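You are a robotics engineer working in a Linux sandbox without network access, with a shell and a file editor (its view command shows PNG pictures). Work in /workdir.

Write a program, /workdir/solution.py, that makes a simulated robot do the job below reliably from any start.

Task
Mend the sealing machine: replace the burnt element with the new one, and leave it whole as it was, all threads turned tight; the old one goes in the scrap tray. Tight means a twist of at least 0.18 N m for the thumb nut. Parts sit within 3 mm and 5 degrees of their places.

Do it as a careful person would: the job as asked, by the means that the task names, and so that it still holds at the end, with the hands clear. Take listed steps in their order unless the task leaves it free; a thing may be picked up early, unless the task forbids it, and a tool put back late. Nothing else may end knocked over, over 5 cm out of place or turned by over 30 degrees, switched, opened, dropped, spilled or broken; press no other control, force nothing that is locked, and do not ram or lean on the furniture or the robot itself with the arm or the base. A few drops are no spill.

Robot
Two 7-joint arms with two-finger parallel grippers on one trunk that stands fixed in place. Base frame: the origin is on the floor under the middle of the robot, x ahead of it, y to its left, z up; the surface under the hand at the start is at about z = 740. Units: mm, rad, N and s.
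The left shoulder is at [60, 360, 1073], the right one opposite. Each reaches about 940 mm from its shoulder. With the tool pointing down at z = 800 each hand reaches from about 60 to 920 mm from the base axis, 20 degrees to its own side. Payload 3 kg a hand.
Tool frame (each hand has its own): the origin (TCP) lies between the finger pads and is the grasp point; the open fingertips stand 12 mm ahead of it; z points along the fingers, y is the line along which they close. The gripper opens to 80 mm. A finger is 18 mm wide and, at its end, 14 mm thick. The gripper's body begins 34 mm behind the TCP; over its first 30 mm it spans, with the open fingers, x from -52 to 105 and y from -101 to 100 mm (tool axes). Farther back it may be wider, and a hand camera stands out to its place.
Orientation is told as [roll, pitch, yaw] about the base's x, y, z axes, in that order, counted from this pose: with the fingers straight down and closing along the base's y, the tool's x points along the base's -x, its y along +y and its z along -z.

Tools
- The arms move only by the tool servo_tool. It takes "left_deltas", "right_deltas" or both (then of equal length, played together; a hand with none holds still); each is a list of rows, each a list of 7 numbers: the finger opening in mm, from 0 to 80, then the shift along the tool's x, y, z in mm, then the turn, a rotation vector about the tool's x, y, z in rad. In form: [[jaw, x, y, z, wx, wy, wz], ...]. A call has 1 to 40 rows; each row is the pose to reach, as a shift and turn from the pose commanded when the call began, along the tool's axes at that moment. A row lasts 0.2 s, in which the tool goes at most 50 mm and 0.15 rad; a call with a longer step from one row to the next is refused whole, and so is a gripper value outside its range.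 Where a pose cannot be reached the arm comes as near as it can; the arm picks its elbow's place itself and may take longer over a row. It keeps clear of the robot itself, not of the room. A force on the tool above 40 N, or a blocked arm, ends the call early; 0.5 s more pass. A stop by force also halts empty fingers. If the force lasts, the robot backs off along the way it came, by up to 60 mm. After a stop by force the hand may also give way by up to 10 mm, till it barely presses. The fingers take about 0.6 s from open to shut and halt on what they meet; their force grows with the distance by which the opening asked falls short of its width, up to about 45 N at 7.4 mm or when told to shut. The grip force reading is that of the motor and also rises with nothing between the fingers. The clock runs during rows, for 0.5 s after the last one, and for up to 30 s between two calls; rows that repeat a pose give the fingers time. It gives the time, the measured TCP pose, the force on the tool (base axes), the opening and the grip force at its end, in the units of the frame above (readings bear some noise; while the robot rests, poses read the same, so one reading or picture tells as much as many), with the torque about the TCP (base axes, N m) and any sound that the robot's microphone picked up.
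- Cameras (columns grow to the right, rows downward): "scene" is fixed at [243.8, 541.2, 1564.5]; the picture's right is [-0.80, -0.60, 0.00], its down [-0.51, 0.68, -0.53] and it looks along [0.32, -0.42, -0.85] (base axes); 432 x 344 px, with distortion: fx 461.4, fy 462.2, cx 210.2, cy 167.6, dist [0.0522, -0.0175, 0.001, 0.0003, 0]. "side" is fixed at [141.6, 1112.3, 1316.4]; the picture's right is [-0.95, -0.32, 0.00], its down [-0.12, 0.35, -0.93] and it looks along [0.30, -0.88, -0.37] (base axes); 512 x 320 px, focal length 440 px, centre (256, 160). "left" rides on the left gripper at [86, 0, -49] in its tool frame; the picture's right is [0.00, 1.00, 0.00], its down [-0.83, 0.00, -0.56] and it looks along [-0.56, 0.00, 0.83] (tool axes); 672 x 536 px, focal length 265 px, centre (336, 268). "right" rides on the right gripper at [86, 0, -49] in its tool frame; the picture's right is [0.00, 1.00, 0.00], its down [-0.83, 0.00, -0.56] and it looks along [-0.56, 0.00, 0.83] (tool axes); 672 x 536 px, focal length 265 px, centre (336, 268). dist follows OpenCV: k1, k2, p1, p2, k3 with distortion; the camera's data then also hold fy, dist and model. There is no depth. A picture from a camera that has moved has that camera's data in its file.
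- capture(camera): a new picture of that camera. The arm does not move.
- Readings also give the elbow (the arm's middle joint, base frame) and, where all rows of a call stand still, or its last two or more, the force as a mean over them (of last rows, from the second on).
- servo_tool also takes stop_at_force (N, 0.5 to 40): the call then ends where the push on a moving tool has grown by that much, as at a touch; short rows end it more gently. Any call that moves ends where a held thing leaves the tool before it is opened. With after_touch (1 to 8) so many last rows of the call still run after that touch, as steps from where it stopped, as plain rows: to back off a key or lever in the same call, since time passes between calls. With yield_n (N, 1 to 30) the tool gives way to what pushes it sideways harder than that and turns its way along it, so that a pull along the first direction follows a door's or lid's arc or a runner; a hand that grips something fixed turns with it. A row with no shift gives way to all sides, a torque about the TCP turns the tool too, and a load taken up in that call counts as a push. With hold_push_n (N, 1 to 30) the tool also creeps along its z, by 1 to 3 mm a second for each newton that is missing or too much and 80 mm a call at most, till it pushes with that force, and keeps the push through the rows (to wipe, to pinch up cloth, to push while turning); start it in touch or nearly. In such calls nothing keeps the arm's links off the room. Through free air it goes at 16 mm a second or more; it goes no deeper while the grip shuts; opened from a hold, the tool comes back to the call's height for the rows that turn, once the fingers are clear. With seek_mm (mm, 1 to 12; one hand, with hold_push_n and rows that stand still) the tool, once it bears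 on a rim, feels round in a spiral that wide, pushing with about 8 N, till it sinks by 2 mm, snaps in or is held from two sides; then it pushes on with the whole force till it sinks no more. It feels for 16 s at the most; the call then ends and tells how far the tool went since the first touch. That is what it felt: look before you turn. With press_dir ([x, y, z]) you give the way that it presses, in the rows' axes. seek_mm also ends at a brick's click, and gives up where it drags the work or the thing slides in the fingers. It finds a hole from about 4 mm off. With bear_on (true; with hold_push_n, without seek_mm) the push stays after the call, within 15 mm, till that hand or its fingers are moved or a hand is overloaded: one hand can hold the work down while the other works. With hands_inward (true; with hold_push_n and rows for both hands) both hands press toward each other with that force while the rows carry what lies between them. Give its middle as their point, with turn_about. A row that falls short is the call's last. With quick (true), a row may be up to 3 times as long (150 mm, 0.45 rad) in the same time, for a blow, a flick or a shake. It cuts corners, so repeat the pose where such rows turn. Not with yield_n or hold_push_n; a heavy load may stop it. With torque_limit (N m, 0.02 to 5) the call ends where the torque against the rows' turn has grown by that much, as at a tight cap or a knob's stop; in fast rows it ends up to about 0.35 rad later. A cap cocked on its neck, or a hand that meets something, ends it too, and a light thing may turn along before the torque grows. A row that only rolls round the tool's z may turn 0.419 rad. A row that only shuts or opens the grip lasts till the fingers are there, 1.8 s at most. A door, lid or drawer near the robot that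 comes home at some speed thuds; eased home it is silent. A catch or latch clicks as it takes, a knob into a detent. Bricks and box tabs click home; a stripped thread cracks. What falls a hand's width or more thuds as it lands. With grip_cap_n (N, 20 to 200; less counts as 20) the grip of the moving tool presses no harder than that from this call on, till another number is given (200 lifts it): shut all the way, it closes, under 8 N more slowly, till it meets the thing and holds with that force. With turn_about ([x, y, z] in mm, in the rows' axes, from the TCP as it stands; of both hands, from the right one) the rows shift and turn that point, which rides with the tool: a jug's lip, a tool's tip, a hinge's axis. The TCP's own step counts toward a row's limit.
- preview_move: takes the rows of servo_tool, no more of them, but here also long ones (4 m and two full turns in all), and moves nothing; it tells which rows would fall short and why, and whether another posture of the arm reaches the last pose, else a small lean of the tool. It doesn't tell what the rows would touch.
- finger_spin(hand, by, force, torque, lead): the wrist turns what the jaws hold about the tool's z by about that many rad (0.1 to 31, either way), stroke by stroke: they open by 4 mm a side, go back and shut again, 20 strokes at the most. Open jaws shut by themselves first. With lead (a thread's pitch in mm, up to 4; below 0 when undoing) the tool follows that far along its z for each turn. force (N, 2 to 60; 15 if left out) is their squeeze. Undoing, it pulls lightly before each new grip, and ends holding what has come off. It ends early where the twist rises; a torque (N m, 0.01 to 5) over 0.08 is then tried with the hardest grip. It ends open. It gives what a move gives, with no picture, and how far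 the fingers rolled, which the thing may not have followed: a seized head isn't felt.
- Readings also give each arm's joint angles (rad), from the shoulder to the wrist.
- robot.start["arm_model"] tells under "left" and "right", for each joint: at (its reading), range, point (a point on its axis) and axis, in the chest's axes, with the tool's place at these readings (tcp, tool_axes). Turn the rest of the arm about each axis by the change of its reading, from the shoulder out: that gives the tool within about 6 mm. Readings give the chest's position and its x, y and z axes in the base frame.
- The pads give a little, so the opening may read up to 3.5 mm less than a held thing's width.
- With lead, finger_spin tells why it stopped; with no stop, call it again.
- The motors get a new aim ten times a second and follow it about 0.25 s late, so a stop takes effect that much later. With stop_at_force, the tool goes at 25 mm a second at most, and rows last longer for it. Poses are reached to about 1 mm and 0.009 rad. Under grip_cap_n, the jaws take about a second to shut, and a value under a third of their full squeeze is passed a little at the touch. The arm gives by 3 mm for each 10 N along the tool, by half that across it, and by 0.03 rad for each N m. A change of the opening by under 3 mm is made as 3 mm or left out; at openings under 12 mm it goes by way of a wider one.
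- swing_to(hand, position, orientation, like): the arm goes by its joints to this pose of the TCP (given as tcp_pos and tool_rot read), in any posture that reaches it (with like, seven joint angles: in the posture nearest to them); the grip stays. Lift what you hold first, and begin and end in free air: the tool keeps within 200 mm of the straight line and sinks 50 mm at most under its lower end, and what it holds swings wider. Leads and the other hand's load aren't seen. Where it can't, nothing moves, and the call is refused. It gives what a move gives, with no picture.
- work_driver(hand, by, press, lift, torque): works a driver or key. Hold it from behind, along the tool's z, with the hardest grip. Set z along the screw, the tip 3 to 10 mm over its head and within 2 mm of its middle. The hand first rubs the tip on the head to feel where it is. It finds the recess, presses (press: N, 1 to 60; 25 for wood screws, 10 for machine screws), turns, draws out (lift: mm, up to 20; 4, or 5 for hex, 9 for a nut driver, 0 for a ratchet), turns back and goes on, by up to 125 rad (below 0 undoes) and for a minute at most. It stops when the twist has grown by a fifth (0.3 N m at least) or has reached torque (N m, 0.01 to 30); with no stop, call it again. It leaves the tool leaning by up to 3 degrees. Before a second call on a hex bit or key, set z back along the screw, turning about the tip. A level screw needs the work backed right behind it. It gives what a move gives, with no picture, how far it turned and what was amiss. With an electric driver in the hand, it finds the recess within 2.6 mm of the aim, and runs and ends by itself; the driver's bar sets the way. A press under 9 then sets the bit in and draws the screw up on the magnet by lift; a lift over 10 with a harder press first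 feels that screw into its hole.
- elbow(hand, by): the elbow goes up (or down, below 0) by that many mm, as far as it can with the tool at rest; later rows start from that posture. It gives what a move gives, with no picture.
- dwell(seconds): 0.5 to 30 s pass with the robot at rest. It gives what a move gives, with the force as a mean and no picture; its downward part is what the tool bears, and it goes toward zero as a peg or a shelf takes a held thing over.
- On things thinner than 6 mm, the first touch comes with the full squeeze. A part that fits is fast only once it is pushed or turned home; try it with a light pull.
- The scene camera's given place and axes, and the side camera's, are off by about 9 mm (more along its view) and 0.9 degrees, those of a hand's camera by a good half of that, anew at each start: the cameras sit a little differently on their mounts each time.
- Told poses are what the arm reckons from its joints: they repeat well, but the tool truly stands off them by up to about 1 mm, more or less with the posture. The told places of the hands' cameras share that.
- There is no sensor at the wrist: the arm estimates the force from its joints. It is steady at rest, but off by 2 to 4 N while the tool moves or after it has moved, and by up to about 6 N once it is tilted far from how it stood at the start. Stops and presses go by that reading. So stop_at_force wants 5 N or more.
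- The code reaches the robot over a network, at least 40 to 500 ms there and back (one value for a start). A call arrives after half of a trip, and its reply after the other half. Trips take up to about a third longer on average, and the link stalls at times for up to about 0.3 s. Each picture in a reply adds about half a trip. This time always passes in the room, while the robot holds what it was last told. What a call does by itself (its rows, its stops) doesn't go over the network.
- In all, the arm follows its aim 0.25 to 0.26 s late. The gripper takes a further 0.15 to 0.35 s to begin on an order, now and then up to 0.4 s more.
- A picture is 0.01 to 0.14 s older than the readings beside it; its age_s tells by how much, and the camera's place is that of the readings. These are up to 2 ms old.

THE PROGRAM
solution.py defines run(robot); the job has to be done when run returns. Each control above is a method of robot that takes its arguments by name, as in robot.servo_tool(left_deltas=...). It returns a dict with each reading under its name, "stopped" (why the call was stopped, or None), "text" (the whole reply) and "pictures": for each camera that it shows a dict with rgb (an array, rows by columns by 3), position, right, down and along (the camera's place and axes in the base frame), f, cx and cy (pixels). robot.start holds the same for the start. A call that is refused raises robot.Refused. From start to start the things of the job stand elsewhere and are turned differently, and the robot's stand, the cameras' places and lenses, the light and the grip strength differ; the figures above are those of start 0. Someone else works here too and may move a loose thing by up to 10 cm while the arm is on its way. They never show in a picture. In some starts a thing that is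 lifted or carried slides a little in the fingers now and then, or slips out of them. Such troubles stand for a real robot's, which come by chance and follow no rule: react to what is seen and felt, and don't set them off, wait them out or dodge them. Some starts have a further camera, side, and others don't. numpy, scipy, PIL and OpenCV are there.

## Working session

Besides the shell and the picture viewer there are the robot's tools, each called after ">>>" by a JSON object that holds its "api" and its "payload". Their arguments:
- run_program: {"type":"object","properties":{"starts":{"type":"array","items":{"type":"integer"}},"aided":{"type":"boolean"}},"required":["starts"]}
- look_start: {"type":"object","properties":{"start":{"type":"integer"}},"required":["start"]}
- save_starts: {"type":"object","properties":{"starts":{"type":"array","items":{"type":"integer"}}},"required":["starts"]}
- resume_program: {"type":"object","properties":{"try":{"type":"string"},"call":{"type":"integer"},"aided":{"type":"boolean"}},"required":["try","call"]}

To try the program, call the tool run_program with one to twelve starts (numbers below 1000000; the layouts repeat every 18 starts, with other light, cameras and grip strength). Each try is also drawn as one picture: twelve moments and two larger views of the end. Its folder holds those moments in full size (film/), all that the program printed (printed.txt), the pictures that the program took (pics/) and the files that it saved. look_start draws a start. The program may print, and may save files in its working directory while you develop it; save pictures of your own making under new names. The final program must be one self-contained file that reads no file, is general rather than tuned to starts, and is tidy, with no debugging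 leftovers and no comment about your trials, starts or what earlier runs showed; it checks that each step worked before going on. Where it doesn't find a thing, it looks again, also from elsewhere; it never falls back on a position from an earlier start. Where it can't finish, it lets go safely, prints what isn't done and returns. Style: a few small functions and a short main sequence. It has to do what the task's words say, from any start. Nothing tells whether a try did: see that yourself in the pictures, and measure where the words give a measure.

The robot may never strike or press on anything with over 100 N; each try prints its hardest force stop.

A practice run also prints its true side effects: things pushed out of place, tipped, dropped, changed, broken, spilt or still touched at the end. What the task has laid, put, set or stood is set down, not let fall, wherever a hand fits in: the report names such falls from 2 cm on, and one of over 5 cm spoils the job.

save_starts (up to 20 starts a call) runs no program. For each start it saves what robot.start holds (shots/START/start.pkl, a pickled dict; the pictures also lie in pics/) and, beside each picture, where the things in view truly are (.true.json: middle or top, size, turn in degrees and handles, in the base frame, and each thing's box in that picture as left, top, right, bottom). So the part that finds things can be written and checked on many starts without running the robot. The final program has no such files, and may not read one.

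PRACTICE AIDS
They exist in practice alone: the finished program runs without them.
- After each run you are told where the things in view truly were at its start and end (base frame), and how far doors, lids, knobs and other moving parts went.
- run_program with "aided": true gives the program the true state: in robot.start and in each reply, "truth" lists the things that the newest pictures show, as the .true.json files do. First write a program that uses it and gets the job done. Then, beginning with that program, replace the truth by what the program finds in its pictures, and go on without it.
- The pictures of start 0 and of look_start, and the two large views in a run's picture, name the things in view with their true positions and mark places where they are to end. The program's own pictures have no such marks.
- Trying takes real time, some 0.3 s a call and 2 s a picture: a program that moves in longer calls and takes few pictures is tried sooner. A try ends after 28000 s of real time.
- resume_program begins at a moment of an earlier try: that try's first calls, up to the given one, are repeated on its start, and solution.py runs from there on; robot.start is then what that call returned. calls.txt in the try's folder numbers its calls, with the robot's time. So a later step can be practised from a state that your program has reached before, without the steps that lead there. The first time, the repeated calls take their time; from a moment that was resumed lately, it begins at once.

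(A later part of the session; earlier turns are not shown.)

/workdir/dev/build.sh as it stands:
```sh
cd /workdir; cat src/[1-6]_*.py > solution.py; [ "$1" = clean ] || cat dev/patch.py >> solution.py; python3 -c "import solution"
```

```bash
cd /workdir; sed -n 1,320p src/6_job.py
```

```text
# ---------------------------------------------------------------- the job

BED = 798
THREAD = 6
TIGHT = 0.25
FAINT, SEEN, SURE = 0.3, 0.42, 0.6
ROUGHLY = [20, 20, 10, 0.08, 0.015, 0.015]
LYING = [20, 12, 2, 0.08, 0.015, 0.015]
FALLEN = [12, 10, 10, 0.08, 0.13, 0.3]
CLOSELY = [3, 3, 0.5, 0.02, 0.003, 0.003]
ACROSS = [0.1, 3, 0.5, 0.02, 0.003, 0.003]
FINELY = [0.8, 1.5, 0.5, 0.01, 0.003, 0.003]
PERCHED = [4, 4, 6, 0.03, 0.06, 0.02]
HELD = [1.5, 0.6, 1, 0.006, 0.012, 0.006]
SLID = [8, 1, 5, 0.01, 0.1, 0.01]
ASKEW = [6, 3, 5, 0.02, 0.2, 0.3]
LEANS = [(0, 0), (0.22, 0), (-0.22, 0), (0, 0.4), (0, -0.4), (0, 0.8), (0, -0.8)]


def persist(action, *arguments, tries=14):
    """Call action, and again when it meets with trouble."""
    for left in reversed(range(tries)):
        try:
            return action(*arguments)
        except Trouble as trouble:
            if not left:
                raise
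            print(f"Trying again: {trouble}.")


class Scene:
    """The two hands, and all that is known of the things before them."""

    def __init__(self, robot):
        self.hands = left, right = Hand(robot, "left", 1), Hand(robot, "right", -1)
        self.machine = Thing("machine", MACHINE, "blue", BED, symmetry=1)
        self.tray = Thing("scrap tray", TRAY, "red")
        self.rest = Thing("spares rest", [block(110, 25, (0, 16))], "orange")
        self.arm = Part("press arm", ARM, "blue and black", right, pose(z=13, yaw=np.pi), 30,
                        pose(-5, 0, 25), {UPRIGHT: 32, ON_BACK: 32},
                        leeway=15, step=-80, play=4.5, symmetry=1)
        self.nuts = [Part("thumb nut", NUT, "brass", hand, pose(x, 0, 5 + THREAD, yaw), 10,
                          pose(z=14.5), {UPRIGHT: 24.6, ON_SIDE: 11.5},
                          leeway=0, thread=THREAD, step=40, symmetry=8)
                     for hand, x, yaw in ((right, 117, np.pi), (left, -117, 0))]
        self.frame = Part("clamp frame", FRAME, "steel", left, pose(z=2), 19,
                          pose(-28, 0, 14), {UPRIGHT: 47.6, ON_BACK: 47.6})
        self.cover = Part("tape cover", COVER, "orange", left, pose(), 12,
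                          pose(z=16), {UPRIGHT: 20.7, ON_BACK: 38}, squeeze=20, play=2.2)
        self.old = Part("burnt element", ELEMENT, "dark", right, HALF_TURN, 14,
                        pose(z=14.5), {UPRIGHT: 13.3, ON_SIDE: 8.5}, squeeze=20)
        self.new = Part("new element", ELEMENT, "white", left, pose(), 14, pose(-12, 0, 14.5),
                        {UPRIGHT: 13.3, ON_SIDE: 8.5, ON_BACK: 13.3}, squeeze=20, height=TABLE + 16)
        self.parts = [self.arm, *self.nuts, self.frame, self.cover, self.old, self.new]
        for part in self.parts[:-1]:
            part.carrier, part.offset = self.machine, part.home
        self.chart = None

    def known(self):
        return [t for t in (self.machine, self.tray, self.rest, *self.parts) if t.offset is not None]

    def borne_by(self, carrier):
        return [part for part in self.parts if part.carrier is carrier]

    def seated(self, part):
        return part.carrier is self.machine and part.apart(part.home, part.offset) < part.play

    def pieces(self, thing):
        """Offsets and solids of thing and of the parts that it bears."""
        return [(np.eye(4), thing.solids), *((p.offset, p.solids) for p in self.borne_by(thing))]

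    def bodies(self, but):
        """Poses and solids of all that is known, but for one thing and what it bears."""
        return [(t.pose, t.solids) for t in self.known() if but not in (t, t.carrier)]

    def match(self, views, thing, guess, spread):
        """Fit thing to views. Returns its pose, and how well that fits."""
        if thing is self.machine:
            return self.match_machine(views, guess, spread)
        place, quality = fit(views, guess, self.pieces(thing)[:1], spread, self.bodies(but=thing))
        return place, 0 if self.mistaken(views, thing, place) else quality

    def match_machine(self, views, guess, spread):
        """Fit the machine with its parts, and then by itself, as a part may be out of place."""
        pieces, others = self.pieces(self.machine), self.bodies(but=self.machine)
        rough, least = fit(views, guess, pieces, spread, others)
        others += [(rough @ offset, solids) for offset, solids in pieces[1:]]
        place, quality = fit(views, rough, pieces[:1], FINELY, others)
        if quality < SURE:
            rival, merit = fit(views, guess, pieces[:1], FINELY, others)
            if merit > quality + 0.2:
                place, quality = rival, merit
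        return place, max(quality, least)

    def mistaken(self, views, thing, place):
        """Whether it is the thing's twin that lies at place, or something of the wrong colour.

        The press arm has much the same outline both ways up, but only its pad is red.
        """
        arm_marks = (ARM_PAD, True) if thing.lying == ON_BACK else (ARM_BACK, False)
        marks, red = (TRAY_ENDS, True) if thing is self.tray else arm_marks
        for view in views if thing in (self.arm, self.tray) else ():
            in_front = [(place, thing.solids), *((p.pose, p.solids) for p in self.borne_by(view.hand))]
            *colours, seen = view.colours(apply(place @ thing.turned, marks[:, None]), in_front)
            if np.sum(seen & (COLOURS["red"](*colours) != red)) > 2 + 0.35 * seen.sum():
                return True
        return any(other.model is thing.model and norm((place - other.pose)[:3, 3]) < 10
                   for other in self.known() if other is not thing)

    def likely(self, thing, place):
        """Whether a free-standing thing can have got to place."""
        if thing.offset is None:
            return True
        if thing is self.machine:
            return place[:, 0] @ thing.pose[:, 0] > 0
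        return not any(other.covers(place[:3, 3]) for other in {self.machine, self.tray} - {thing})

    def sunk(self, part, place):
        """Whether a part would lie deeper at place than it can."""
        if part.carrier is self.machine:
            return place[2, 3] < BED + part.home[2, 3] - 2
        return place[2, 3] < (BED if self.machine.covers(place[:3, 3]) else TABLE) - 3

    def spot(self, view, thing):
        """Look for a free-standing thing where it was, and then all over the picture."""
        matches = [] if thing.offset is None else [self.match([view], thing, thing.pose, CLOSELY)]
        if not matches or matches[0][1] < SURE:
            heights = {thing.height, TABLE} if thing is self.new else {thing.height}
            guesses = [guess for height in heights for guess in candidates(view, thing, height)]
            for guess in guesses + [place for place, _ in matches]:
                matches.append(fit([view], guess, self.pieces(thing), ROUGHLY) if thing is self.machine
                               else self.match([view], thing, guess, LYING))
        for place, quality in sorted(matches, key=itemgetter(1), reverse=True):
            if quality > SEEN and self.likely(thing, place):
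                thing.seen_at(place)
                return True
        return False

    def trials(self, views, part, guesses, spread, pitch=0, roll=0):
        """Quality, pose and way of lying for each match of part near guesses, with this lean."""
        for lying in part.widths:
            part.lay(lying)
            middle = pose(z=part.high[2] / 2)
            lean = middle @ pose(pitch=pitch, roll=roll) @ inv(middle)
            for guess, turn in product(guesses, [np.eye(4), HALF_TURN][:1 + (lying == ON_SIDE)]):
                place, quality = self.match(views, part, guess @ turn @ lean, spread)
                doubt = 0.1 * (spread is FALLEN) + 0.02 * (lying != UPRIGHT) + self.sunk(part, place)
                yield quality - doubt, place, lying

    def spot_fallen(self, views, part):
        """Look for a part that may have rolled over, or lie on other things, or lean on them."""
        guesses = [part.pose]
        for height, view in product((TABLE, TABLE + 22, TABLE + 44, BED + 9), views):
            guesses += [guess for guess in candidates(view, part, height, 2)
                        if min(part.apart(guess, other) for other in guesses) > 6]
        flat = [level(guess, TABLE) for guess in guesses if guess[2, 3] < TABLE + 10]
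        best = max(self.trials(views, part, flat, LYING), key=itemgetter(0), default=[0])
        for lean in LEANS:
            if best[0] < SURE:
                best = max(best, *self.trials(views, part, guesses, FALLEN, *lean), key=itemgetter(0))
        part.lay(best[2])
        place, quality = self.match(views, part, best[1], CLOSELY)
        if quality > SEEN:
            part.put(place)
        else:
            part.lay(UPRIGHT)
        return quality > SEEN

    def refine(self, view, thing, spread, wider=None, guesses=()):
        """Measure a thing's pose. If in doubt, try other guesses too, with a wider spread."""
        place, quality = self.match([view], thing, thing.pose, spread)
        for guess in guesses if quality < SURE else ():
            rival, merit = self.match([view], thing, guess, wider)
            if merit - 0.1 > quality and not self.sunk(thing, rival):
                place, quality = rival, merit - 0.1
        seen = quality > (FAINT if thing is self.machine else SEEN)
        if seen:
            thing.seen_at(place)
        return seen

    def measure(self, view, thing, spread=CLOSELY):
        if not self.refine(view, thing, spread, PERCHED, [thing.pose] * (thing is not self.machine)):
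            raise Trouble(f"the {thing.name} is not where it was")

    def inspect(self, part, spread):
        """Measure how part lies in the fingers: it may have slid or swung in them."""
        view = part.hand.look()
        swings = [part.hand.pose @ pose(pitch=0.15 * k) @ part.offset for k in range(-3, 4)]
        self.refine(view, part, HELD, spread, swings)

    def search(self, hand, thing):
        """Look for thing from high up, from one place after another."""
        lookouts = [hand.home, pose(386, 120 * hand.side, 1110), pose(560, 300 * hand.side, 1080),
                    pose(520, 120 * hand.side, 1080, -0.6 * hand.side)]
        for lookout in lookouts[1:] + lookouts[:1] if thing is self.machine else lookouts:
            hand.travel(lookout)
            view = hand.look()
            if self.spot(view, thing):
                return view
        raise Trouble(f"the {thing.name} is not to be seen")

    def locate(self, hand, thing, stand):
        """Find thing from close by. stand is where the hand looks from, in the thing's frame."""
        for _ in range(4):
            expected = thing.pose
            hand.travel(level(expected @ stand, CARRY))
            view = hand.look()
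            if not self.spot(view, thing):
                self.search(hand, thing)
            elif thing.apart(expected, thing.pose) < 25:
                self.measure(view, thing)
                return view
        raise Trouble(f"the {thing.name} is not seen clearly")

    def find(self, part):
        """Measure a loose part from close by. Unless it lies as it was left, it counts as astray."""
        part.astray, expected = True, part.pose
        part.hand.travel(level(expected @ part.stand, CARRY))
        view = part.hand.look()
        if not self.spot(view, part) or part.apart(expected, part.pose) > 25:
            raise Trouble(f"the {part.name} is not where it was")
        self.measure(view, part)
        part.astray = False

    def find_seat(self, part):
        return self.locate(part.hand, self.machine, part.seat @ part.stand)

    def calibrate(self, hand):
        """Find how the camera truly sits, from views of the machine from opposite sides."""
        machine, marks = self.machine, [[117, 0, 0], [-117, 0, 0], [0, 60, 0], [0, -60, 0]]
        views = [self.search(hand, machine)]
        for x, yaw in (-120 * hand.side, np.pi / 2), (0, np.pi / 2), (0, -np.pi / 2):
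            hand.move(machine.pose @ pose(x, 0, 127, yaw))
            views.append(hand.look())
            if not self.spot(views[-1], machine):
                raise Trouble("the machine is not where it was")

        def mismatch(values):
            mount, place = pose(*values[:6]), machine.pose @ pose(*values[6:8], 0, values[8])
            gaps = [weight * apply(view.told @ mount @ sight - place, marks).ravel()
                    for view, sight, weight in zip(views, sights, (0.3, 1, 1, 1))]
            return np.r_[np.concatenate(gaps), values[:6] / [20, 20, 20, 0.03, 0.03, 0.03]]

        for spread in ROUGHLY, [2, 2, 2, 0.01, 0.005, 0.005]:
            sights = [inv(view.camera) @ fit([view], machine.pose, self.pieces(machine), spread)[0]
                      for view in views]
            result = least_squares(mismatch, np.zeros(9), x_scale="jac")
            hand.mount = pose(*result.x[:6])
            machine.put(machine.pose @ pose(*result.x[6:8], 0, result.x[8]))
        if np.abs(result.fun[:-6]).max() > 1.5:
            hand.mount = np.eye(4)
            raise Trouble("the views of the machine do not agree")


class Handling(Scene):
    """Ways of taking parts up and setting them down."""

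    def withdraw(self):
        """Take the hands that bear no part out of the way, and open them."""
        for hand in self.hands:
            if any(map(self.holds, self.borne_by(hand))):
                continue
            if hand.jaw < hand.width - 2:
                hand.grip(hand.width + 8)
            if norm(hand.pose - hand.home) > 10:
                hand.travel(hand.home)
            if hand.jaw < 80:
                hand.grip(80)

    def holds(self, part):
        """Whether part is in the fingers. One that has slipped out is to be sought below them."""
        if part.carrier is part.hand and part.hand.width < 5:
            self.lose(part)
        return part.carrier is part.hand

    def lose(self, part):
        part.put(level(part.pose, TABLE))
        part.astray = True

    def grasp_pose(self, part):
        """The hand's pose on a part. A nut is always gripped at the height of its thread's end."""
        grasp, ground = part.pose @ part.grip, BED + part.seat[2, 3] if part.carrier else TABLE
        return level(grasp, max(grasp[2, 3], ground + part.grip[2, 3]))

    def approach(self, hand, grasp, opening):
        """Bring the open fingers to just above grasp."""
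        above = grasp @ pose(z=max(38, BED + 24 - grasp[2, 3]))
        hand.jaw = opening
        hand.move(raised(above, max(above[2, 3], CARRY - 20)))
        hand.move(above, 20)

    def reach_for(self, part):
        """Bring the open fingers round a part. From close by, the press arm's hinge is out of sight."""
        hand, spread = part.hand, ACROSS if part is self.arm else CLOSELY
        if part.carrier is self.machine:
            view = self.find_seat(part)
            if not self.refine(view, part, CLOSELY, PERCHED, [part.pose]):
                self.lose(part)
                raise Trouble(f"the {part.name} is not in its place")
        else:
            places = part.pose @ part.turns()
            room = np.minimum(self.chart.room(hand, places @ part.stand), 20)
            part.put(places[(room + 15 * (np.arange(len(room)) == 0)).argmax()])
            self.find(part)
        self.approach(hand, self.grasp_pose(part), part.width + 20)
        self.measure(hand.look(), part, spread)
        hand.move(self.grasp_pose(part), 3, stop_at_force=8)
        self.measure(hand.look(), part, spread)
        miss = (hand.pose - self.grasp_pose(part))[:3, 3]
        if max(norm(miss[:2]), miss[2]) > 4:
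            part.astray = part.carrier is None
            raise Trouble(f"the fingers did not get round the {part.name}")
        hand.settle(self.grasp_pose(part), 40)

    def lift(self, part, offset):
        """Raise a part that has been gripped, and that lies at offset in the fingers."""
        hand = part.hand
        gripped = -5 < hand.width - part.width < (10 if part.astray else 3)
```

```bash
cd /workdir; sed -n 320,620p src/6_job.py
```

```text
        gripped = -5 < hand.width - part.width < (10 if part.astray else 3)
        if not gripped or hand.rise(3, 1, stop_at_force=18):
            hand.grip(hand.width + 12)
            part.astray = part.carrier is None
            raise Trouble(f"the {part.name} does not come up")
        if part.carrier is None and part.pose[2, 3] < TABLE + 8:
            self.chart.bare |= part.covers(GRID, 30) & ~self.chart.unknown
        part.put(part.nearest(hand.pose @ offset, hand.pose), hand)
        hand.rise(part.entry, 3)
        hand.rise(CARRY - hand.pose[2, 3], 25)

    def take(self, part):
        if part.astray:
            return self.retrieve(part)
        self.reach_for(part)
        if part in self.nuts and part.carrier is self.machine:
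            self.unscrew(part)
        else:
            part.hand.grip(0, part.squeeze)
        x, _, z = (inv(part.hand.pose) @ part.pose)[:3, 3]
        self.lift(part, inv(part.grip) if part in self.nuts else pose(x, 0, z))

    def look_round(self, part):
        """Find a part that has gone astray, from three sides of where it is thought to be."""
        hand, (x, y), views = part.hand, part.pose[:2, 3], []
        for yaw in hand.posture(part.pose)[1] + hand.side * np.pi / 4 + np.array([-1, 0, 1]):
            stands = np.array([pose(x, y, CARRY + 50, yaw) @ pose(-back, aside) for aside, back
                               in product((0, 45, -45, 90, -90), (20, 60, 100))])
            hand.travel(stands[np.minimum(self.chart.room(hand, stands), 20).argmax()])
            views.append(hand.look())
        if not self.spot_fallen(views, part):
            self.search(hand, part)
            raise Trouble(f"the {part.name} was not near by")
        seat = self.machine.pose @ part.seat
        if part.lying == UPRIGHT and part.apart(seat, part.nearest(part.pose, seat)) < 7:
            part.put(part.nearest(part.pose, seat), self.machine)

    def get_at(self, part, goal, opening):
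        """Bring the fingers down to goal, at a part that does not lie as it should."""
        hand, part.astray = part.hand, True
        hand.travel(raised(goal @ pose(z=50), CARRY))
        self.approach(hand, goal, opening)
        hand.move(goal, 3, stop_at_force=8)
        if norm((hand.pose - goal)[:3, 3]) > 8:
            raise Trouble(f"the fingers did not get at the {part.name}")

    def retrieve(self, part):
        """Pick up a part that has gone astray. If the fingers have no room, draw it out first."""
        try:
            grasp, opening = self.chart.free_grip(part)
        except Trouble:
            self.drag(part)
            raise
        self.get_at(part, grasp, opening)
        part.hand.grip(0, part.squeeze)
        self.lift(part, inv(grasp) @ part.pose)
        self.inspect(part, ASKEW)

    def drag(self, part):
        """Slide a part over the table, with the shut fingers pressed on its top."""
        hand, (press, shift) = part.hand, self.chart.free_drag(part)
        self.get_at(part, press, 0)
        hand.rise(-12, 1, stop_at_force=5)
        hand.play(inv(hand.pose) @ hand.path(shift @ hand.pose, 2), hold_push_n=8)
        part.put(shift @ part.pose)

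    def topple(self, part):
        """Tip a part that lies on its side over, with a gently rising stroke of one finger."""
        hand, (_, _, top) = part.hand, part.high
        way = level(part.pose, TABLE + 12) @ [pose(0, 9, 0.55 * top), pose(0, 41, 1.1 * top)]
        start, end = max(way, way @ HALF_TURN, key=lambda way: -abs(hand.posture(way[0])[2]))
        self.get_at(part, start, part.width + 26)
        hand.move(end, 1, stop_at_force=15)

    def turn_over(self, part):
        """Lift a part that lies on its back by one end, and lay it down end over end."""
        hand, place = part.hand, level(part.pose, TABLE)
        rooms = self.chart.room_to_turn(part, place[None])
        first, *way, last = place @ part.somersaults()[rooms.argmax()]
        width = 59 if part is self.arm else part.width
        self.get_at(part, first, width + 17)
        hand.grip(0, 20)
        if abs(hand.width - width) > 4:
            raise Trouble(f"the fingers missed the end of the {part.name}")
        for step in way:
            hand.move(step, 10, stop_at_force=20)
        hand.move(last, 2, stop_at_force=6)
        hand.grip(width + 17)
        part.put(place @ HALF_TURN)

    def bring(self, part, place, carrier):
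        """Carry part to just above place."""
        hand, above = part.hand, raised(place @ part.hold(), CARRY)
        (hand.move if self.chart.lets_through(part, hand.path(above, 30)) else hand.travel)(above)
        for height in part.entry + 8, part.entry + 2:
            self.inspect(part, SLID)
            if carrier and norm(coords(part.offset)[4:]) > 0.11:
                raise Trouble(f"the {part.name} has swung in the fingers")
            if hand.move(pose(z=height) @ place @ part.hold(), 5, stop_at_force=10):
                raise Trouble(f"something is in the way of the {part.name}")

    def lower(self, part, place):
        """Lower part till it touches. Tells how far from the height of place it then is."""
        hand, goal = part.hand, place @ part.hold()
        hand.settle(goal, part.high[0])
        hand.rise((goal - hand.pose)[2, 3] - 8, 1, stop_at_force=6)
        return abs(hand.pose - goal)[2, 3]

    def insert(self, part, place):
        """Lower part into its seat, feeling for the way in. Tells whether it got there."""
        hand, goal = part.hand, place @ part.hold()
        if part is self.arm:
            hand.move(pose(z=27) @ goal, 2, stop_at_force=10)
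            hand.settle(goal, part.high[0])
            hand.wiggle_down((hand.pose - goal)[2, 3] - 17)
            return self.lower(part, place) < 6.5
        gap = self.lower(part, place)
        for _ in range(2):
            if gap > 2.5:
                hand.feel_in()
                gap = abs(hand.pose - goal)[2, 3]
                if part is self.cover:  # No pin centres it lengthwise.
                    hand.rise(3)
                    gap = self.lower(part, place)
        return gap < 3.5

    def set_down(self, part, place, carrier=None):
        """Carry part to place, lower it till it rests there, and let go."""
        hand = part.hand
        self.bring(part, place, carrier)
        if carrier is None:
            self.lower(part, place)
        jammed = carrier is not None and not self.insert(part, place)
        if jammed or not self.holds(part):
            hand.rise(part.entry, 4)
            raise Trouble(f"the {part.name} does not go down")
        hand.grip(hand.width + 10, part.squeeze)
        rolled = abs(coords(part.pose)[5]) > 0.35
        part.put(place, carrier)
        part.astray = rolled
        if part in self.nuts and carrier:
            self.run_down(part)
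        hand.move(hand.pose @ pose(z=30), 10)

    def unscrew(self, nut):
        """Turn a nut till a light pull lifts it. It stays in the fingers."""
        hand, middle = nut.hand, self.grasp_pose(nut)
        turns = np.clip((nut.seat - nut.offset)[2, 3], 0, THREAD) + 0.4
        for _ in range(10):
            hand.twirl(middle, turns, nut.width)
            before = hand.pose
            hand.rise(3, 1, stop_at_force=12)
            if (hand.pose - before)[2, 3] > 1.6:
                return
            turns = 0.7
        raise Trouble("a thumb nut does not come off")

    def run_down(self, nut):
        """Screw a nut down till it all but bears: tightened alone, it would tip the frame up."""
        nut.hand.twirl(self.grasp_pose(nut), 0.5 - THREAD, nut.width)
        nut.hand.grip(nut.width + 8)
        nut.offset = nut.home

    def check_seat(self, view, part):
        self.measure(view, part)
        if not self.seated(part):
            raise Trouble(f"the {part.name} does not sit right")
        part.offset = part.home


class Bench(Handling):
    """The steps of the job. Each checks its result, and can be begun anew after trouble."""

    def survey(self):
        """Calibrate both cameras on the machine, and find the new element and the tray."""
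        self.withdraw()
        for hand, thing in zip(self.hands, (self.new, self.tray)):
            view = hand.look()
            hand.cast = table_colour(view)
            hand.front[0] = np.clip(Chart(view, []).edge + 110, 420, 560)
            persist(self.calibrate, hand)
            self.search(hand, thing)
            hand.travel(hand.home)
        self.rest.put(level(self.new.pose, TABLE))

    def prepare(self, part):
        """Clear the bench of both hands, chart the table, and find part if it has gone astray."""
        self.withdraw()
        view = part.hand.look()
        self.chart = Chart(view, self.known())
        if part.astray:
            self.look_round(part)
            self.chart = Chart(view, self.known())

    def park(self, part):
        """Lay part on the table, where it is easy to pick up again."""
        if not self.holds(part):
            self.prepare(part)
            self.take(part)
        self.set_down(part, self.chart.free_place(part))
        if not part.astray:
            self.find(part)
            if part.lying != UPRIGHT:
                (self.topple if part.lying == ON_SIDE else self.turn_over)(part)
        if part.astray:
            raise Trouble(f"the {part.name} may not be upright yet")

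    def in_tray(self, part):
        ends = apply(part.pose, [part.low, part.high])
        return self.tray.covers(ends).all() and ends[:, 2].max() < TABLE + 24

    def scrap(self, part):
        hand, tray = part.hand, self.tray
        spots = np.array([turn @ pose(x, 0, 4) for x in (0, 12, -12) for turn in tray.turns()])

        def room(grip):
            return np.minimum(self.chart.room(hand, tray.pose @ spots @ grip), 30)

        if not self.holds(part):
            self.prepare(part)
            if self.in_tray(part):
                return
            if not part.astray:
                grips = [pose(x, 0, 14.5) for x in (0, 30, -30, 65)]
                part.grip = max(grips, key=lambda grip: room(grip).max())
            self.take(part)
        grip = inv(part.offset)
        self.locate(hand, tray, spots[room(grip).argmax()] @ grip)
        self.set_down(part, tray.pose @ spots[room(grip).argmax()])
        part.astray = True
        self.measure(self.locate(hand, tray, inv(tray.pose) @ hand.pose), part)
        if not self.in_tray(part):
            raise Trouble(f"the {part.name} is not in the tray")

    def refit(self, part):
        if self.holds(part) or part.astray or part.lying != UPRIGHT:
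            self.park(part)
        self.prepare(part)
        self.find_seat(part)
        self.take(part)
        self.set_down(part, self.machine.pose @ part.seat, self.machine)
        view = self.find_seat(part)
        self.check_seat(view, part)
        return view

    def clamp(self, frame):
        """Refit the frame. If that has shifted the cover under it, begin again with the cover."""
        if not self.seated(self.cover):
            self.park(frame)
            self.refit(self.cover)
        self.check_seat(self.refit(frame), self.cover)

    def tighten(self, nut):
        """Turn a nut on till the full twist is felt twice, as the frame under it gives at first."""
        if not self.seated(nut):
            self.refit(nut)
        self.withdraw()
        self.reach_for(nut)
        hand, middle, felt = nut.hand, self.grasp_pose(nut), 0
        for _ in range(10):
            hand.twirl(middle, -0.5, nut.width)
            hand.grip(nut.width + 8)
            hand.move(middle @ pose(yaw=0.4))
            felt += hand.wrench(TIGHT)
            if felt == 2:
                hand.move(middle)
                nut.offset = level(nut.offset, nut.home[2, 3])
                return self.check_seat(hand.look(), nut)
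        raise Trouble("a thumb nut does not get tight")

    def finish(self):
        """Put down whatever is still in the fingers, and take the hands away."""
        for part in filter(self.holds, self.parts):
            persist(self.park, part, tries=3)
        self.withdraw()


def run(robot):
    bench = Bench(robot)
    steps = [(bench.park, part) for part in (bench.arm, *bench.nuts, bench.frame, bench.cover)]
    steps += [(bench.scrap, bench.old), (bench.refit, bench.new), (bench.refit, bench.cover)]
    steps += [(bench.clamp, bench.frame)] + [(bench.refit, nut) for nut in bench.nuts[::-1]]
    steps += [(bench.tighten, nut) for nut in bench.nuts] + [(bench.refit, bench.arm)]
    try:
        bench.survey()
        while steps:
            persist(*steps[0])
            steps.pop(0)
    except (Trouble, robot.Refused) as trouble:
        left = ", ".join(f"{step.__name__} the {part.name}" for step, part in steps)
        print(f"Stopped: {trouble}. Not done: {left}.")
    try:
        bench.finish()
    except (Trouble, robot.Refused) as trouble:
        print(f"The hands are not clear: {trouble}.")
```

```bash
cd /workdir; sh dev/build.sh; tail -3 solution.py
```

```text
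    try: _run(_Robot(robot))
    except Exception: _log(traceback.format_exc()); raise
    _log('END', _st['t'], _st['calls'], time.process_time())
```

>>> {"api": "run_program", "payload": {"starts": [142,143,144,145,146,147,148,149,150,151,152,153], "aided": false}}

```text
start 142: the program ran to its end; ended at 1667 s after 654 calls; force stops 0; side effects: none; picture: runs/061_start142/film.png
truly, at the start (base frame, mm): sealing machine middle [626.0, 4.0, 795.0], turned -138.0 degrees; new element middle [648.0, 341.0, 760.0], turned -18.0 degrees; tape cover middle [645.0, 12.0, 804.0], turned -138.0 degrees; clamp frame middle [645.0, 12.0, 805.0], turned -138.0 degrees; press arm middle [635.0, 4.0, 834.0], turned -138.0 degrees; thumb nut middle [732.0, 90.0, 809.0], turned -138.0 degrees; thumb nut middle [558.0, -65.0, 809.0], turned -138.0 degrees; burnt element middle [645.0, 12.0, 802.0], turned -138.0 degrees; scrap tray top [620.0, -250.0, 744.0], turned 103.0 degrees; scrap tray middle [620.0, -250.0, 752.0], turned -77.0 degrees; spares rest middle [648.0, 341.0, 748.0], turned -108.0 degrees; leaflet middle [909.0, 153.0, 873.0], turned -92.0 degrees
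truly, at the end (base frame, mm): sealing machine middle [626.0, 3.0, 795.0], turned -139.0 degrees; new element middle [645.0, 12.0, 802.0], turned -139.0 degrees; tape cover middle [646.0, 12.0, 804.0], turned -139.0 degrees; clamp frame middle [646.0, 11.0, 805.0], turned -139.0 degrees; press arm middle [635.0, 3.0, 834.0], turned -139.0 degrees; thumb nut middle [733.0, 89.0, 809.0], turned 5.0 degrees; thumb nut middle [557.0, -66.0, 808.0], turned -68.0 degrees; burnt element middle [619.0, -251.0, 748.0], turned -167.0 degrees; scrap tray top [620.0, -250.0, 744.0], turned 103.0 degrees; scrap tray middle [620.0, -250.0, 752.0], turned -77.0 degrees; spares rest middle [648.0, 341.0, 748.0], turned -108.0 degrees
Trying again: a part slipped out of the left hand.

start 143: the program ran to its end; ended at 1660 s after 576 calls; force stops 0; side effects: none; picture: runs/061_start143/film.png
truly, at the start (base frame, mm): sealing machine middle [469.0, -8.0, 795.0], turned -101.0 degrees; new element middle [479.0, 366.0, 760.0], turned -13.0 degrees; tape cover middle [479.0, 10.0, 804.0], turned -101.0 degrees; clamp frame middle [479.0, 10.0, 805.0], turned -101.0 degrees; press arm middle [477.0, -2.0, 834.0], turned -101.0 degrees; thumb nut middle [502.0, 125.0, 809.0], turned -101.0 degrees; thumb nut middle [456.0, -104.0, 809.0], turned -101.0 degrees; burnt element middle [479.0, 10.0, 802.0], turned -101.0 degrees; scrap tray top [548.0, -251.0, 744.0], turned 90.0 degrees; scrap tray middle [548.0, -251.0, 752.0], turned -90.0 degrees; spares rest middle [479.0, 366.0, 748.0], turned -103.0 degrees; leaflet middle [810.0, 45.0, 873.0], turned -74.0 degrees
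truly, at the end (base frame, mm): sealing machine middle [470.0, -8.0, 795.0], turned -102.0 degrees; new element middle [481.0, 10.0, 802.0], turned -102.0 degrees; tape cover middle [481.0, 10.0, 804.0], turned -102.0 degrees; clamp frame middle [481.0, 11.0, 805.0], turned -102.0 degrees; press arm middle [477.0, -3.0, 834.0], turned -102.0 degrees; thumb nut middle [504.0, 125.0, 809.0], turned 27.0 degrees; thumb nut middle [456.0, -104.0, 808.0], turned -106.0 degrees; burnt element middle [558.0, -251.0, 748.0], turned 180.0 degrees; scrap tray top [548.0, -251.0, 744.0], turned 90.0 degrees; spares rest middle [479.0, 366.0, 748.0], turned -103.0 degrees; scrap tray middle [548.0, -251.0, 752.0], turned -90.0 degrees

start 144: the program ran to its end; ended at 1625 s after 581 calls; force stops 0; side effects: none; picture: runs/061_start144/film.png
truly, at the start (base frame, mm): sealing machine middle [559.0, 18.0, 795.0], turned -116.0 degrees; new element middle [471.0, 330.0, 760.0], turned -15.0 degrees; tape cover middle [574.0, 33.0, 804.0], turned -116.0 degrees; clamp frame middle [574.0, 33.0, 805.0], turned -116.0 degrees; press arm middle [568.0, 22.0, 834.0], turned -117.0 degrees; thumb nut middle [626.0, 138.0, 809.0], turned -116.0 degrees; thumb nut middle [522.0, -71.0, 809.0], turned -116.0 degrees; burnt element middle [574.0, 33.0, 802.0], turned -116.0 degrees; scrap tray top [545.0, -249.0, 744.0], turned 90.0 degrees; scrap tray middle [545.0, -249.0, 752.0], turned -90.0 degrees; spares rest middle [471.0, 330.0, 748.0], turned -105.0 degrees; leaflet middle [834.0, 22.0, 873.0], turned -89.0 degrees
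truly, at the end (base frame, mm): sealing machine middle [559.0, 18.0, 795.0], turned -117.0 degrees; new element middle [574.0, 33.0, 802.0], turned -117.0 degrees; tape cover middle [574.0, 33.0, 804.0], turned -117.0 degrees; clamp frame middle [574.0, 32.0, 805.0], turned -117.0 degrees; press arm middle [567.0, 22.0, 834.0], turned -117.0 degrees; thumb nut middle [626.0, 138.0, 809.0], turned 2.0 degrees; thumb nut middle [520.0, -71.0, 808.0], turned -63.0 degrees; burnt element middle [544.0, -250.0, 748.0], turned -180.0 degrees; scrap tray top [545.0, -249.0, 744.0], turned 90.0 degrees; spares rest middle [471.0, 330.0, 748.0], turned -105.0 degrees; scrap tray middle [545.0, -249.0, 752.0], turned -90.0 degrees

start 145: the program ran to its end; ended at 3659 s after 1070 calls; force stops 0; side effects: none; picture: runs/061_start145/film.png
truly, at the start (base frame, mm): sealing machine middle [467.0, -80.0, 795.0], turned -66.0 degrees; new element middle [506.0, 235.0, 760.0], turned -3.0 degrees; tape cover middle [464.0, -59.0, 804.0], turned -66.0 degrees; clamp frame middle [464.0, -59.0, 805.0], turned -66.0 degrees; press arm middle [469.0, -71.0, 834.0], turned -66.0 degrees; thumb nut middle [416.0, 48.0, 809.0], turned -66.0 degrees; thumb nut middle [512.0, -166.0, 809.0], turned -66.0 degrees; burnt element middle [464.0, -59.0, 802.0], turned -66.0 degrees; scrap tray top [544.0, -316.0, 744.0], turned 90.0 degrees; spares rest middle [506.0, 235.0, 748.0], turned -93.0 degrees; scrap tray middle [544.0, -316.0, 752.0], turned -90.0 degrees; leaflet middle [824.0, -21.0, 873.0], turned -103.0 degrees
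truly, at the end (base frame, mm): sealing machine middle [475.0, -76.0, 795.0], turned -71.0 degrees; new element middle [474.0, -55.0, 802.0], turned 109.0 degrees; tape cover middle [474.0, -53.0, 804.0], turned -71.0 degrees; clamp frame middle [474.0, -56.0, 806.0], turned -71.0 degrees; press arm middle [480.0, -68.0, 834.0], turned -71.0 degrees; thumb nut middle [435.0, 55.0, 810.0], turned 31.0 degrees; thumb nut middle [513.0, -166.0, 809.0], turned -74.0 degrees; burnt element middle [555.0, -318.0, 748.0], turned -180.0 degrees; scrap tray top [544.0, -316.0, 744.0], turned 90.0 degrees; scrap tray middle [544.0, -316.0, 752.0], turned -90.0 degrees; spares rest middle [506.0, 235.0, 748.0], turned -93.0 degrees
Trying again: a part slipped out of the right hand.
Trying again: the tape cover is not where it was.
Trying again: the tape cover is not where it was.
Trying again: the thumb nut does not sit right.
Trying again: the thumb nut does not sit right.
Trying again: the thumb nut does not sit right.
Trying again: the thumb nut does not sit right.

start 146: the program ran to its end; ended at 1615 s after 584 calls; force stops 0; side effects: none; picture: runs/061_start146/film.png
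truly, at the start (base frame, mm): sealing machine middle [572.0, 37.0, 795.0], turned -122.0 degrees; new element middle [579.0, 363.0, 760.0], turned 27.0 degrees; tape cover middle [587.0, 51.0, 804.0], turned -122.0 degrees; clamp frame middle [587.0, 51.0, 805.0], turned -122.0 degrees; press arm middle [581.0, 40.0, 834.0], turned -122.0 degrees; thumb nut middle [649.0, 150.0, 809.0], turned -122.0 degrees; thumb nut middle [526.0, -48.0, 809.0], turned -122.0 degrees; burnt element middle [587.0, 51.0, 802.0], turned -122.0 degrees; scrap tray top [656.0, -251.0, 744.0], turned 87.0 degrees; scrap tray middle [656.0, -251.0, 752.0], turned -93.0 degrees; spares rest middle [579.0, 363.0, 748.0], turned -63.0 degrees; leaflet middle [904.0, 43.0, 873.0], turned -83.0 degrees
truly, at the end (base frame, mm): sealing machine middle [571.0, 37.0, 795.0], turned -122.0 degrees; new element middle [587.0, 51.0, 802.0], turned -122.0 degrees; tape cover middle [587.0, 51.0, 804.0], turned -122.0 degrees; clamp frame middle [587.0, 51.0, 805.0], turned -122.0 degrees; press arm middle [580.0, 39.0, 834.0], turned -122.0 degrees; thumb nut middle [649.0, 150.0, 809.0], turned 10.0 degrees; thumb nut middle [524.0, -48.0, 808.0], turned -126.0 degrees; burnt element middle [656.0, -253.0, 748.0], turned 177.0 degrees; scrap tray top [656.0, -251.0, 744.0], turned 87.0 degrees; spares rest middle [579.0, 363.0, 748.0], turned -63.0 degrees

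start 147: the program ran to its end; ended at 1720 s after 592 calls; force stops 0; side effects: none; picture: runs/061_start147/film.png
truly, at the start (base frame, mm): sealing machine middle [601.0, 2.0, 795.0], turned -99.0 degrees; new element middle [547.0, 340.0, 760.0], turned 4.0 degrees; tape cover middle [610.0, 21.0, 804.0], turned -99.0 degrees; clamp frame middle [610.0, 21.0, 805.0], turned -99.0 degrees; press arm middle [608.0, 8.0, 834.0], turned -99.0 degrees; thumb nut middle [628.0, 137.0, 809.0], turned -99.0 degrees; thumb nut middle [592.0, -94.0, 809.0], turned -99.0 degrees; burnt element middle [610.0, 21.0, 802.0], turned -99.0 degrees; scrap tray top [542.0, -248.0, 744.0], turned 88.0 degrees; scrap tray middle [542.0, -248.0, 752.0], turned -92.0 degrees; spares rest middle [547.0, 340.0, 748.0], turned -86.0 degrees; leaflet middle [823.0, 44.0, 873.0], turned -84.0 degrees
truly, at the end (base frame, mm): sealing machine middle [600.0, 3.0, 795.0], turned -99.0 degrees; new element middle [610.0, 21.0, 802.0], turned -99.0 degrees; tape cover middle [610.0, 22.0, 804.0], turned -100.0 degrees; clamp frame middle [610.0, 21.0, 805.0], turned -99.0 degrees; press arm middle [608.0, 8.0, 834.0], turned -99.0 degrees; thumb nut middle [628.0, 137.0, 809.0], turned 30.0 degrees; thumb nut middle [591.0, -94.0, 808.0], turned -42.0 degrees; burnt element middle [532.0, -248.0, 748.0], turned -2.0 degrees; scrap tray top [542.0, -248.0, 744.0], turned 88.0 degrees; spares rest middle [547.0, 340.0, 748.0], turned -86.0 degrees; scrap tray middle [542.0, -248.0, 752.0], turned -92.0 degrees

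start 148: the program ran to its end; ended at 1545 s after 582 calls; force stops 0; side effects: none; picture: runs/061_start148/film.png
truly, at the start (base frame, mm): sealing machine middle [648.0, 54.0, 795.0], turned -133.0 degrees; new element middle [671.0, 373.0, 760.0], turned -21.0 degrees; tape cover middle [666.0, 65.0, 804.0], turned -133.0 degrees; clamp frame middle [666.0, 65.0, 805.0], turned -133.0 degrees; press arm middle [657.0, 55.0, 834.0], turned -133.0 degrees; thumb nut middle [746.0, 150.0, 809.0], turned -133.0 degrees; thumb nut middle [587.0, -21.0, 809.0], turned -133.0 degrees; burnt element middle [666.0, 65.0, 802.0], turned -133.0 degrees; scrap tray top [650.0, -236.0, 744.0], turned 78.0 degrees; spares rest middle [671.0, 373.0, 748.0], turned -111.0 degrees; scrap tray middle [650.0, -236.0, 752.0], turned -102.0 degrees
truly, at the end (base frame, mm): sealing machine middle [648.0, 55.0, 795.0], turned -133.0 degrees; new element middle [667.0, 64.0, 802.0], turned -133.0 degrees; tape cover middle [667.0, 64.0, 804.0], turned -133.0 degrees; clamp frame middle [667.0, 65.0, 805.0], turned -133.0 degrees; press arm middle [657.0, 55.0, 834.0], turned -134.0 degrees; thumb nut middle [746.0, 150.0, 809.0], turned -9.0 degrees; thumb nut middle [586.0, -20.0, 808.0], turned -135.0 degrees; burnt element middle [649.0, -237.0, 748.0], turned 168.0 degrees; scrap tray top [650.0, -236.0, 744.0], turned 78.0 degrees

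start 149: the program ran to its end; ended at 1540 s after 603 calls; force stops 0; side effects: none; picture: runs/061_start149/film.png
truly, at the start (base frame, mm): sealing machine middle [416.0, 94.0, 795.0], turned -98.0 degrees; new element middle [379.0, 352.0, 760.0], turned -20.0 degrees; tape cover middle [424.0, 113.0, 804.0], turned -98.0 degrees; clamp frame middle [424.0, 113.0, 805.0], turned -98.0 degrees; press arm middle [423.0, 101.0, 834.0], turned -98.0 degrees; thumb nut middle [440.0, 229.0, 809.0], turned -98.0 degrees; thumb nut middle [408.0, -2.0, 809.0], turned -98.0 degrees; burnt element middle [424.0, 113.0, 802.0], turned -98.0 degrees; scrap tray top [450.0, -226.0, 744.0], turned 67.0 degrees; leaflet middle [723.0, 24.0, 873.0], turned -85.0 degrees; spares rest middle [379.0, 352.0, 748.0], turned -110.0 degrees; scrap tray middle [450.0, -226.0, 752.0], turned -113.0 degrees; tea towel middle [574.0, 620.0, 763.0], its own corners [[636.0, 722.0, 774.0], [522.0, 703.0, 741.0], [567.0, 572.0, 798.0], [670.0, 556.0, 745.0]], 26% lying open
truly, at the end (base frame, mm): sealing machine middle [415.0, 95.0, 795.0], turned -98.0 degrees; new element middle [425.0, 114.0, 802.0], turned 82.0 degrees; tape cover middle [425.0, 114.0, 804.0], turned -98.0 degrees; clamp frame middle [425.0, 115.0, 805.0], turned -98.0 degrees; press arm middle [422.0, 101.0, 834.0], turned -98.0 degrees; thumb nut middle [440.0, 230.0, 809.0], turned -30.0 degrees; thumb nut middle [407.0, -2.0, 808.0], turned -32.0 degrees; burnt element middle [451.0, -228.0, 748.0], turned 157.0 degrees; scrap tray top [450.0, -226.0, 744.0], turned 67.0 degrees; spares rest middle [379.0, 352.0, 748.0], turned -110.0 degrees; scrap tray middle [450.0, -226.0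, 752.0], turned -113.0 degrees

start 150: the program ran to its end; ended at 1860 s after 710 calls; force stops 0; side effects: none; picture: runs/061_start150/film.png
truly, at the start (base frame, mm): sealing machine middle [585.0, -12.0, 795.0], turned -109.0 degrees; new element middle [599.0, 243.0, 760.0], turned -8.0 degrees; tape cover middle [597.0, 4.0, 804.0], turned -109.0 degrees; clamp frame middle [597.0, 4.0, 805.0], turned -109.0 degrees; press arm middle [593.0, -8.0, 834.0], turned -109.0 degrees; thumb nut middle [636.0, 115.0, 809.0], turned -109.0 degrees; thumb nut middle [558.0, -106.0, 809.0], turned -109.0 degrees; burnt element middle [597.0, 4.0, 802.0], turned -109.0 degrees; scrap tray top [552.0, -324.0, 744.0], turned 104.0 degrees; scrap tray middle [552.0, -324.0, 752.0], turned -76.0 degrees; spares rest middle [599.0, 243.0, 748.0], turned -98.0 degrees; leaflet middle [845.0, -84.0, 873.0], turned -85.0 degrees
truly, at the end (base frame, mm): sealing machine middle [586.0, -12.0, 795.0], turned -109.0 degrees; new element middle [599.0, 5.0, 802.0], turned 71.0 degrees; tape cover middle [600.0, 5.0, 804.0], turned -109.0 degrees; clamp frame middle [600.0, 5.0, 805.0], turned -109.0 degrees; press arm middle [594.0, -7.0, 834.0], turned -109.0 degrees; thumb nut middle [637.0, 115.0, 809.0], turned 36.0 degrees; thumb nut middle [560.0, -106.0, 808.0], turned 15.0 degrees; burnt element middle [553.0, -325.0, 748.0], turned -166.0 degrees; scrap tray top [552.0, -324.0, 744.0], turned 104.0 degrees; scrap tray middle [552.0, -324.0, 752.0], turned -76.0 degrees; spares rest middle [599.0, 243.0, 748.0], turned -98.0 degrees
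Trying again: a part slipped out of the left hand.
Trying again: a part slipped out of the left hand.

start 151: the program ran to its end; ended at 1763 s after 669 calls; force stops 0; side effects: none; picture: runs/061_start151/film.png
truly, at the start (base frame, mm): sealing machine middle [548.0, 14.0, 795.0], turned -115.0 degrees; new element middle [541.0, 326.0, 760.0], turned -4.0 degrees; tape cover middle [562.0, 30.0, 804.0], turned -115.0 degrees; clamp frame middle [562.0, 30.0, 805.0], turned -115.0 degrees; press arm middle [557.0, 18.0, 834.0], turned -115.0 degrees; thumb nut middle [612.0, 136.0, 809.0], turned -115.0 degrees; thumb nut middle [513.0, -77.0, 809.0], turned -115.0 degrees; burnt element middle [562.0, 30.0, 802.0], turned -115.0 degrees; scrap tray top [512.0, -224.0, 744.0], turned 88.0 degrees; spares rest middle [541.0, 326.0, 748.0], turned -94.0 degrees; leaflet middle [806.0, 79.0, 873.0], turned -88.0 degrees; scrap tray middle [512.0, -224.0, 752.0], turned -92.0 degrees
truly, at the end (base frame, mm): sealing machine middle [549.0, 13.0, 795.0], turned -115.0 degrees; new element middle [564.0, 28.0, 802.0], turned -115.0 degrees; tape cover middle [565.0, 29.0, 804.0], turned -115.0 degrees; clamp frame middle [564.0, 29.0, 805.0], turned -115.0 degrees; press arm middle [558.0, 17.0, 834.0], turned -115.0 degrees; thumb nut middle [613.0, 135.0, 809.0], turned 31.0 degrees; thumb nut middle [513.0, -77.0, 808.0], turned -97.0 degrees; burnt element middle [522.0, -225.0, 748.0], turned 178.0 degrees; scrap tray top [512.0, -224.0, 744.0], turned 88.0 degrees; spares rest middle [541.0, 326.0, 748.0], turned -94.0 degrees; scrap tray middle [512.0, -224.0, 752.0], turned -92.0 degrees
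Trying again: the views of the machine do not agree.
Trying again: the views of the machine do not agree.
Trying again: a part slipped out of the right hand.

start 152: the program ran to its end; ended at 1843 s after 721 calls; force stops 0; side effects: none; picture: runs/061_start152/film.png
truly, at the start (base frame, mm): sealing machine middle [471.0, 30.0, 795.0], turned -122.0 degrees; new element middle [564.0, 287.0, 760.0], turned 7.0 degrees; tape cover middle [486.0, 44.0, 804.0], turned -122.0 degrees; clamp frame middle [486.0, 44.0, 805.0], turned -122.0 degrees; press arm middle [479.0, 33.0, 834.0], turned -122.0 degrees; thumb nut middle [548.0, 143.0, 809.0], turned -122.0 degrees; thumb nut middle [424.0, -55.0, 809.0], turned -122.0 degrees; burnt element middle [486.0, 44.0, 802.0], turned -122.0 degrees; scrap tray top [511.0, -275.0, 744.0], turned 60.0 degrees; leaflet middle [825.0, 89.0, 873.0], turned -91.0 degrees; spares rest middle [564.0, 287.0, 748.0], turned -83.0 degrees; scrap tray middle [511.0, -275.0, 752.0], turned -120.0 degrees
truly, at the end (base frame, mm): sealing machine middle [471.0, 30.0, 795.0], turned -123.0 degrees; new element middle [488.0, 44.0, 802.0], turned -123.0 degrees; tape cover middle [488.0, 44.0, 804.0], turned -122.0 degrees; clamp frame middle [489.0, 44.0, 805.0], turned -123.0 degrees; press arm middle [480.0, 33.0, 834.0], turned -123.0 degrees; thumb nut middle [550.0, 142.0, 809.0], turned -89.0 degrees; thumb nut middle [424.0, -55.0, 808.0], turned -118.0 degrees; burnt element middle [513.0, -277.0, 748.0], turned 150.0 degrees; scrap tray top [511.0, -275.0, 744.0], turned 60.0 degrees; scrap tray middle [511.0, -275.0, 752.0], turned -120.0 degrees; spares rest middle [564.0, 287.0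, 748.0], turned -83.0 degrees
Trying again: a part slipped out of the left hand.
Trying again: the thumb nut may not be upright yet.

start 153: the program ran to its end; ended at 2435 s after 850 calls; force stops 0; side effects: none; picture: runs/061_start153/film.png
truly, at the start (base frame, mm): sealing machine middle [354.0, 21.0, 795.0], turned -90.0 degrees; new element middle [391.0, 347.0, 760.0], turned -17.0 degrees; tape cover middle [360.0, 41.0, 804.0], turned -90.0 degrees; clamp frame middle [360.0, 41.0, 805.0], turned -90.0 degrees; press arm middle [360.0, 28.0, 834.0], turned -90.0 degrees; thumb nut middle [360.0, 158.0, 809.0], turned -90.0 degrees; thumb nut middle [360.0, -76.0, 809.0], turned -90.0 degrees; burnt element middle [360.0, 41.0, 802.0], turned -90.0 degrees; scrap tray top [440.0, -237.0, 744.0], turned 95.0 degrees; leaflet middle [738.0, 32.0, 873.0], turned -79.0 degrees; scrap tray middle [440.0, -237.0, 752.0], turned -85.0 degrees; spares rest middle [391.0, 347.0, 748.0], turned -107.0 degrees
truly, at the end (base frame, mm): sealing machine middle [354.0, 21.0, 795.0], turned -91.0 degrees; new element middle [361.0, 41.0, 802.0], turned -91.0 degrees; tape cover middle [362.0, 41.0, 804.0], turned -91.0 degrees; clamp frame middle [361.0, 41.0, 805.0], turned -91.0 degrees; press arm middle [361.0, 27.0, 834.0], turned -91.0 degrees; thumb nut middle [362.0, 158.0, 809.0], turned -34.0 degrees; thumb nut middle [359.0, -76.0, 808.0], turned -174.0 degrees; burnt element middle [427.0, -227.0, 748.0], turned -170.0 degrees; scrap tray top [425.0, -222.0, 744.0], turned 102.0 degrees; spares rest middle [391.0, 347.0, 748.0], turned -107.0 degrees; scrap tray middle [425.0, -222.0, 752.0], turned -78.0 degrees
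Trying again: a part slipped out of the right hand.
Trying again: the fingers cannot get at the press arm.
Trying again: the press arm may not be upright yet.
Trying again: a part slipped out of the right hand.
```

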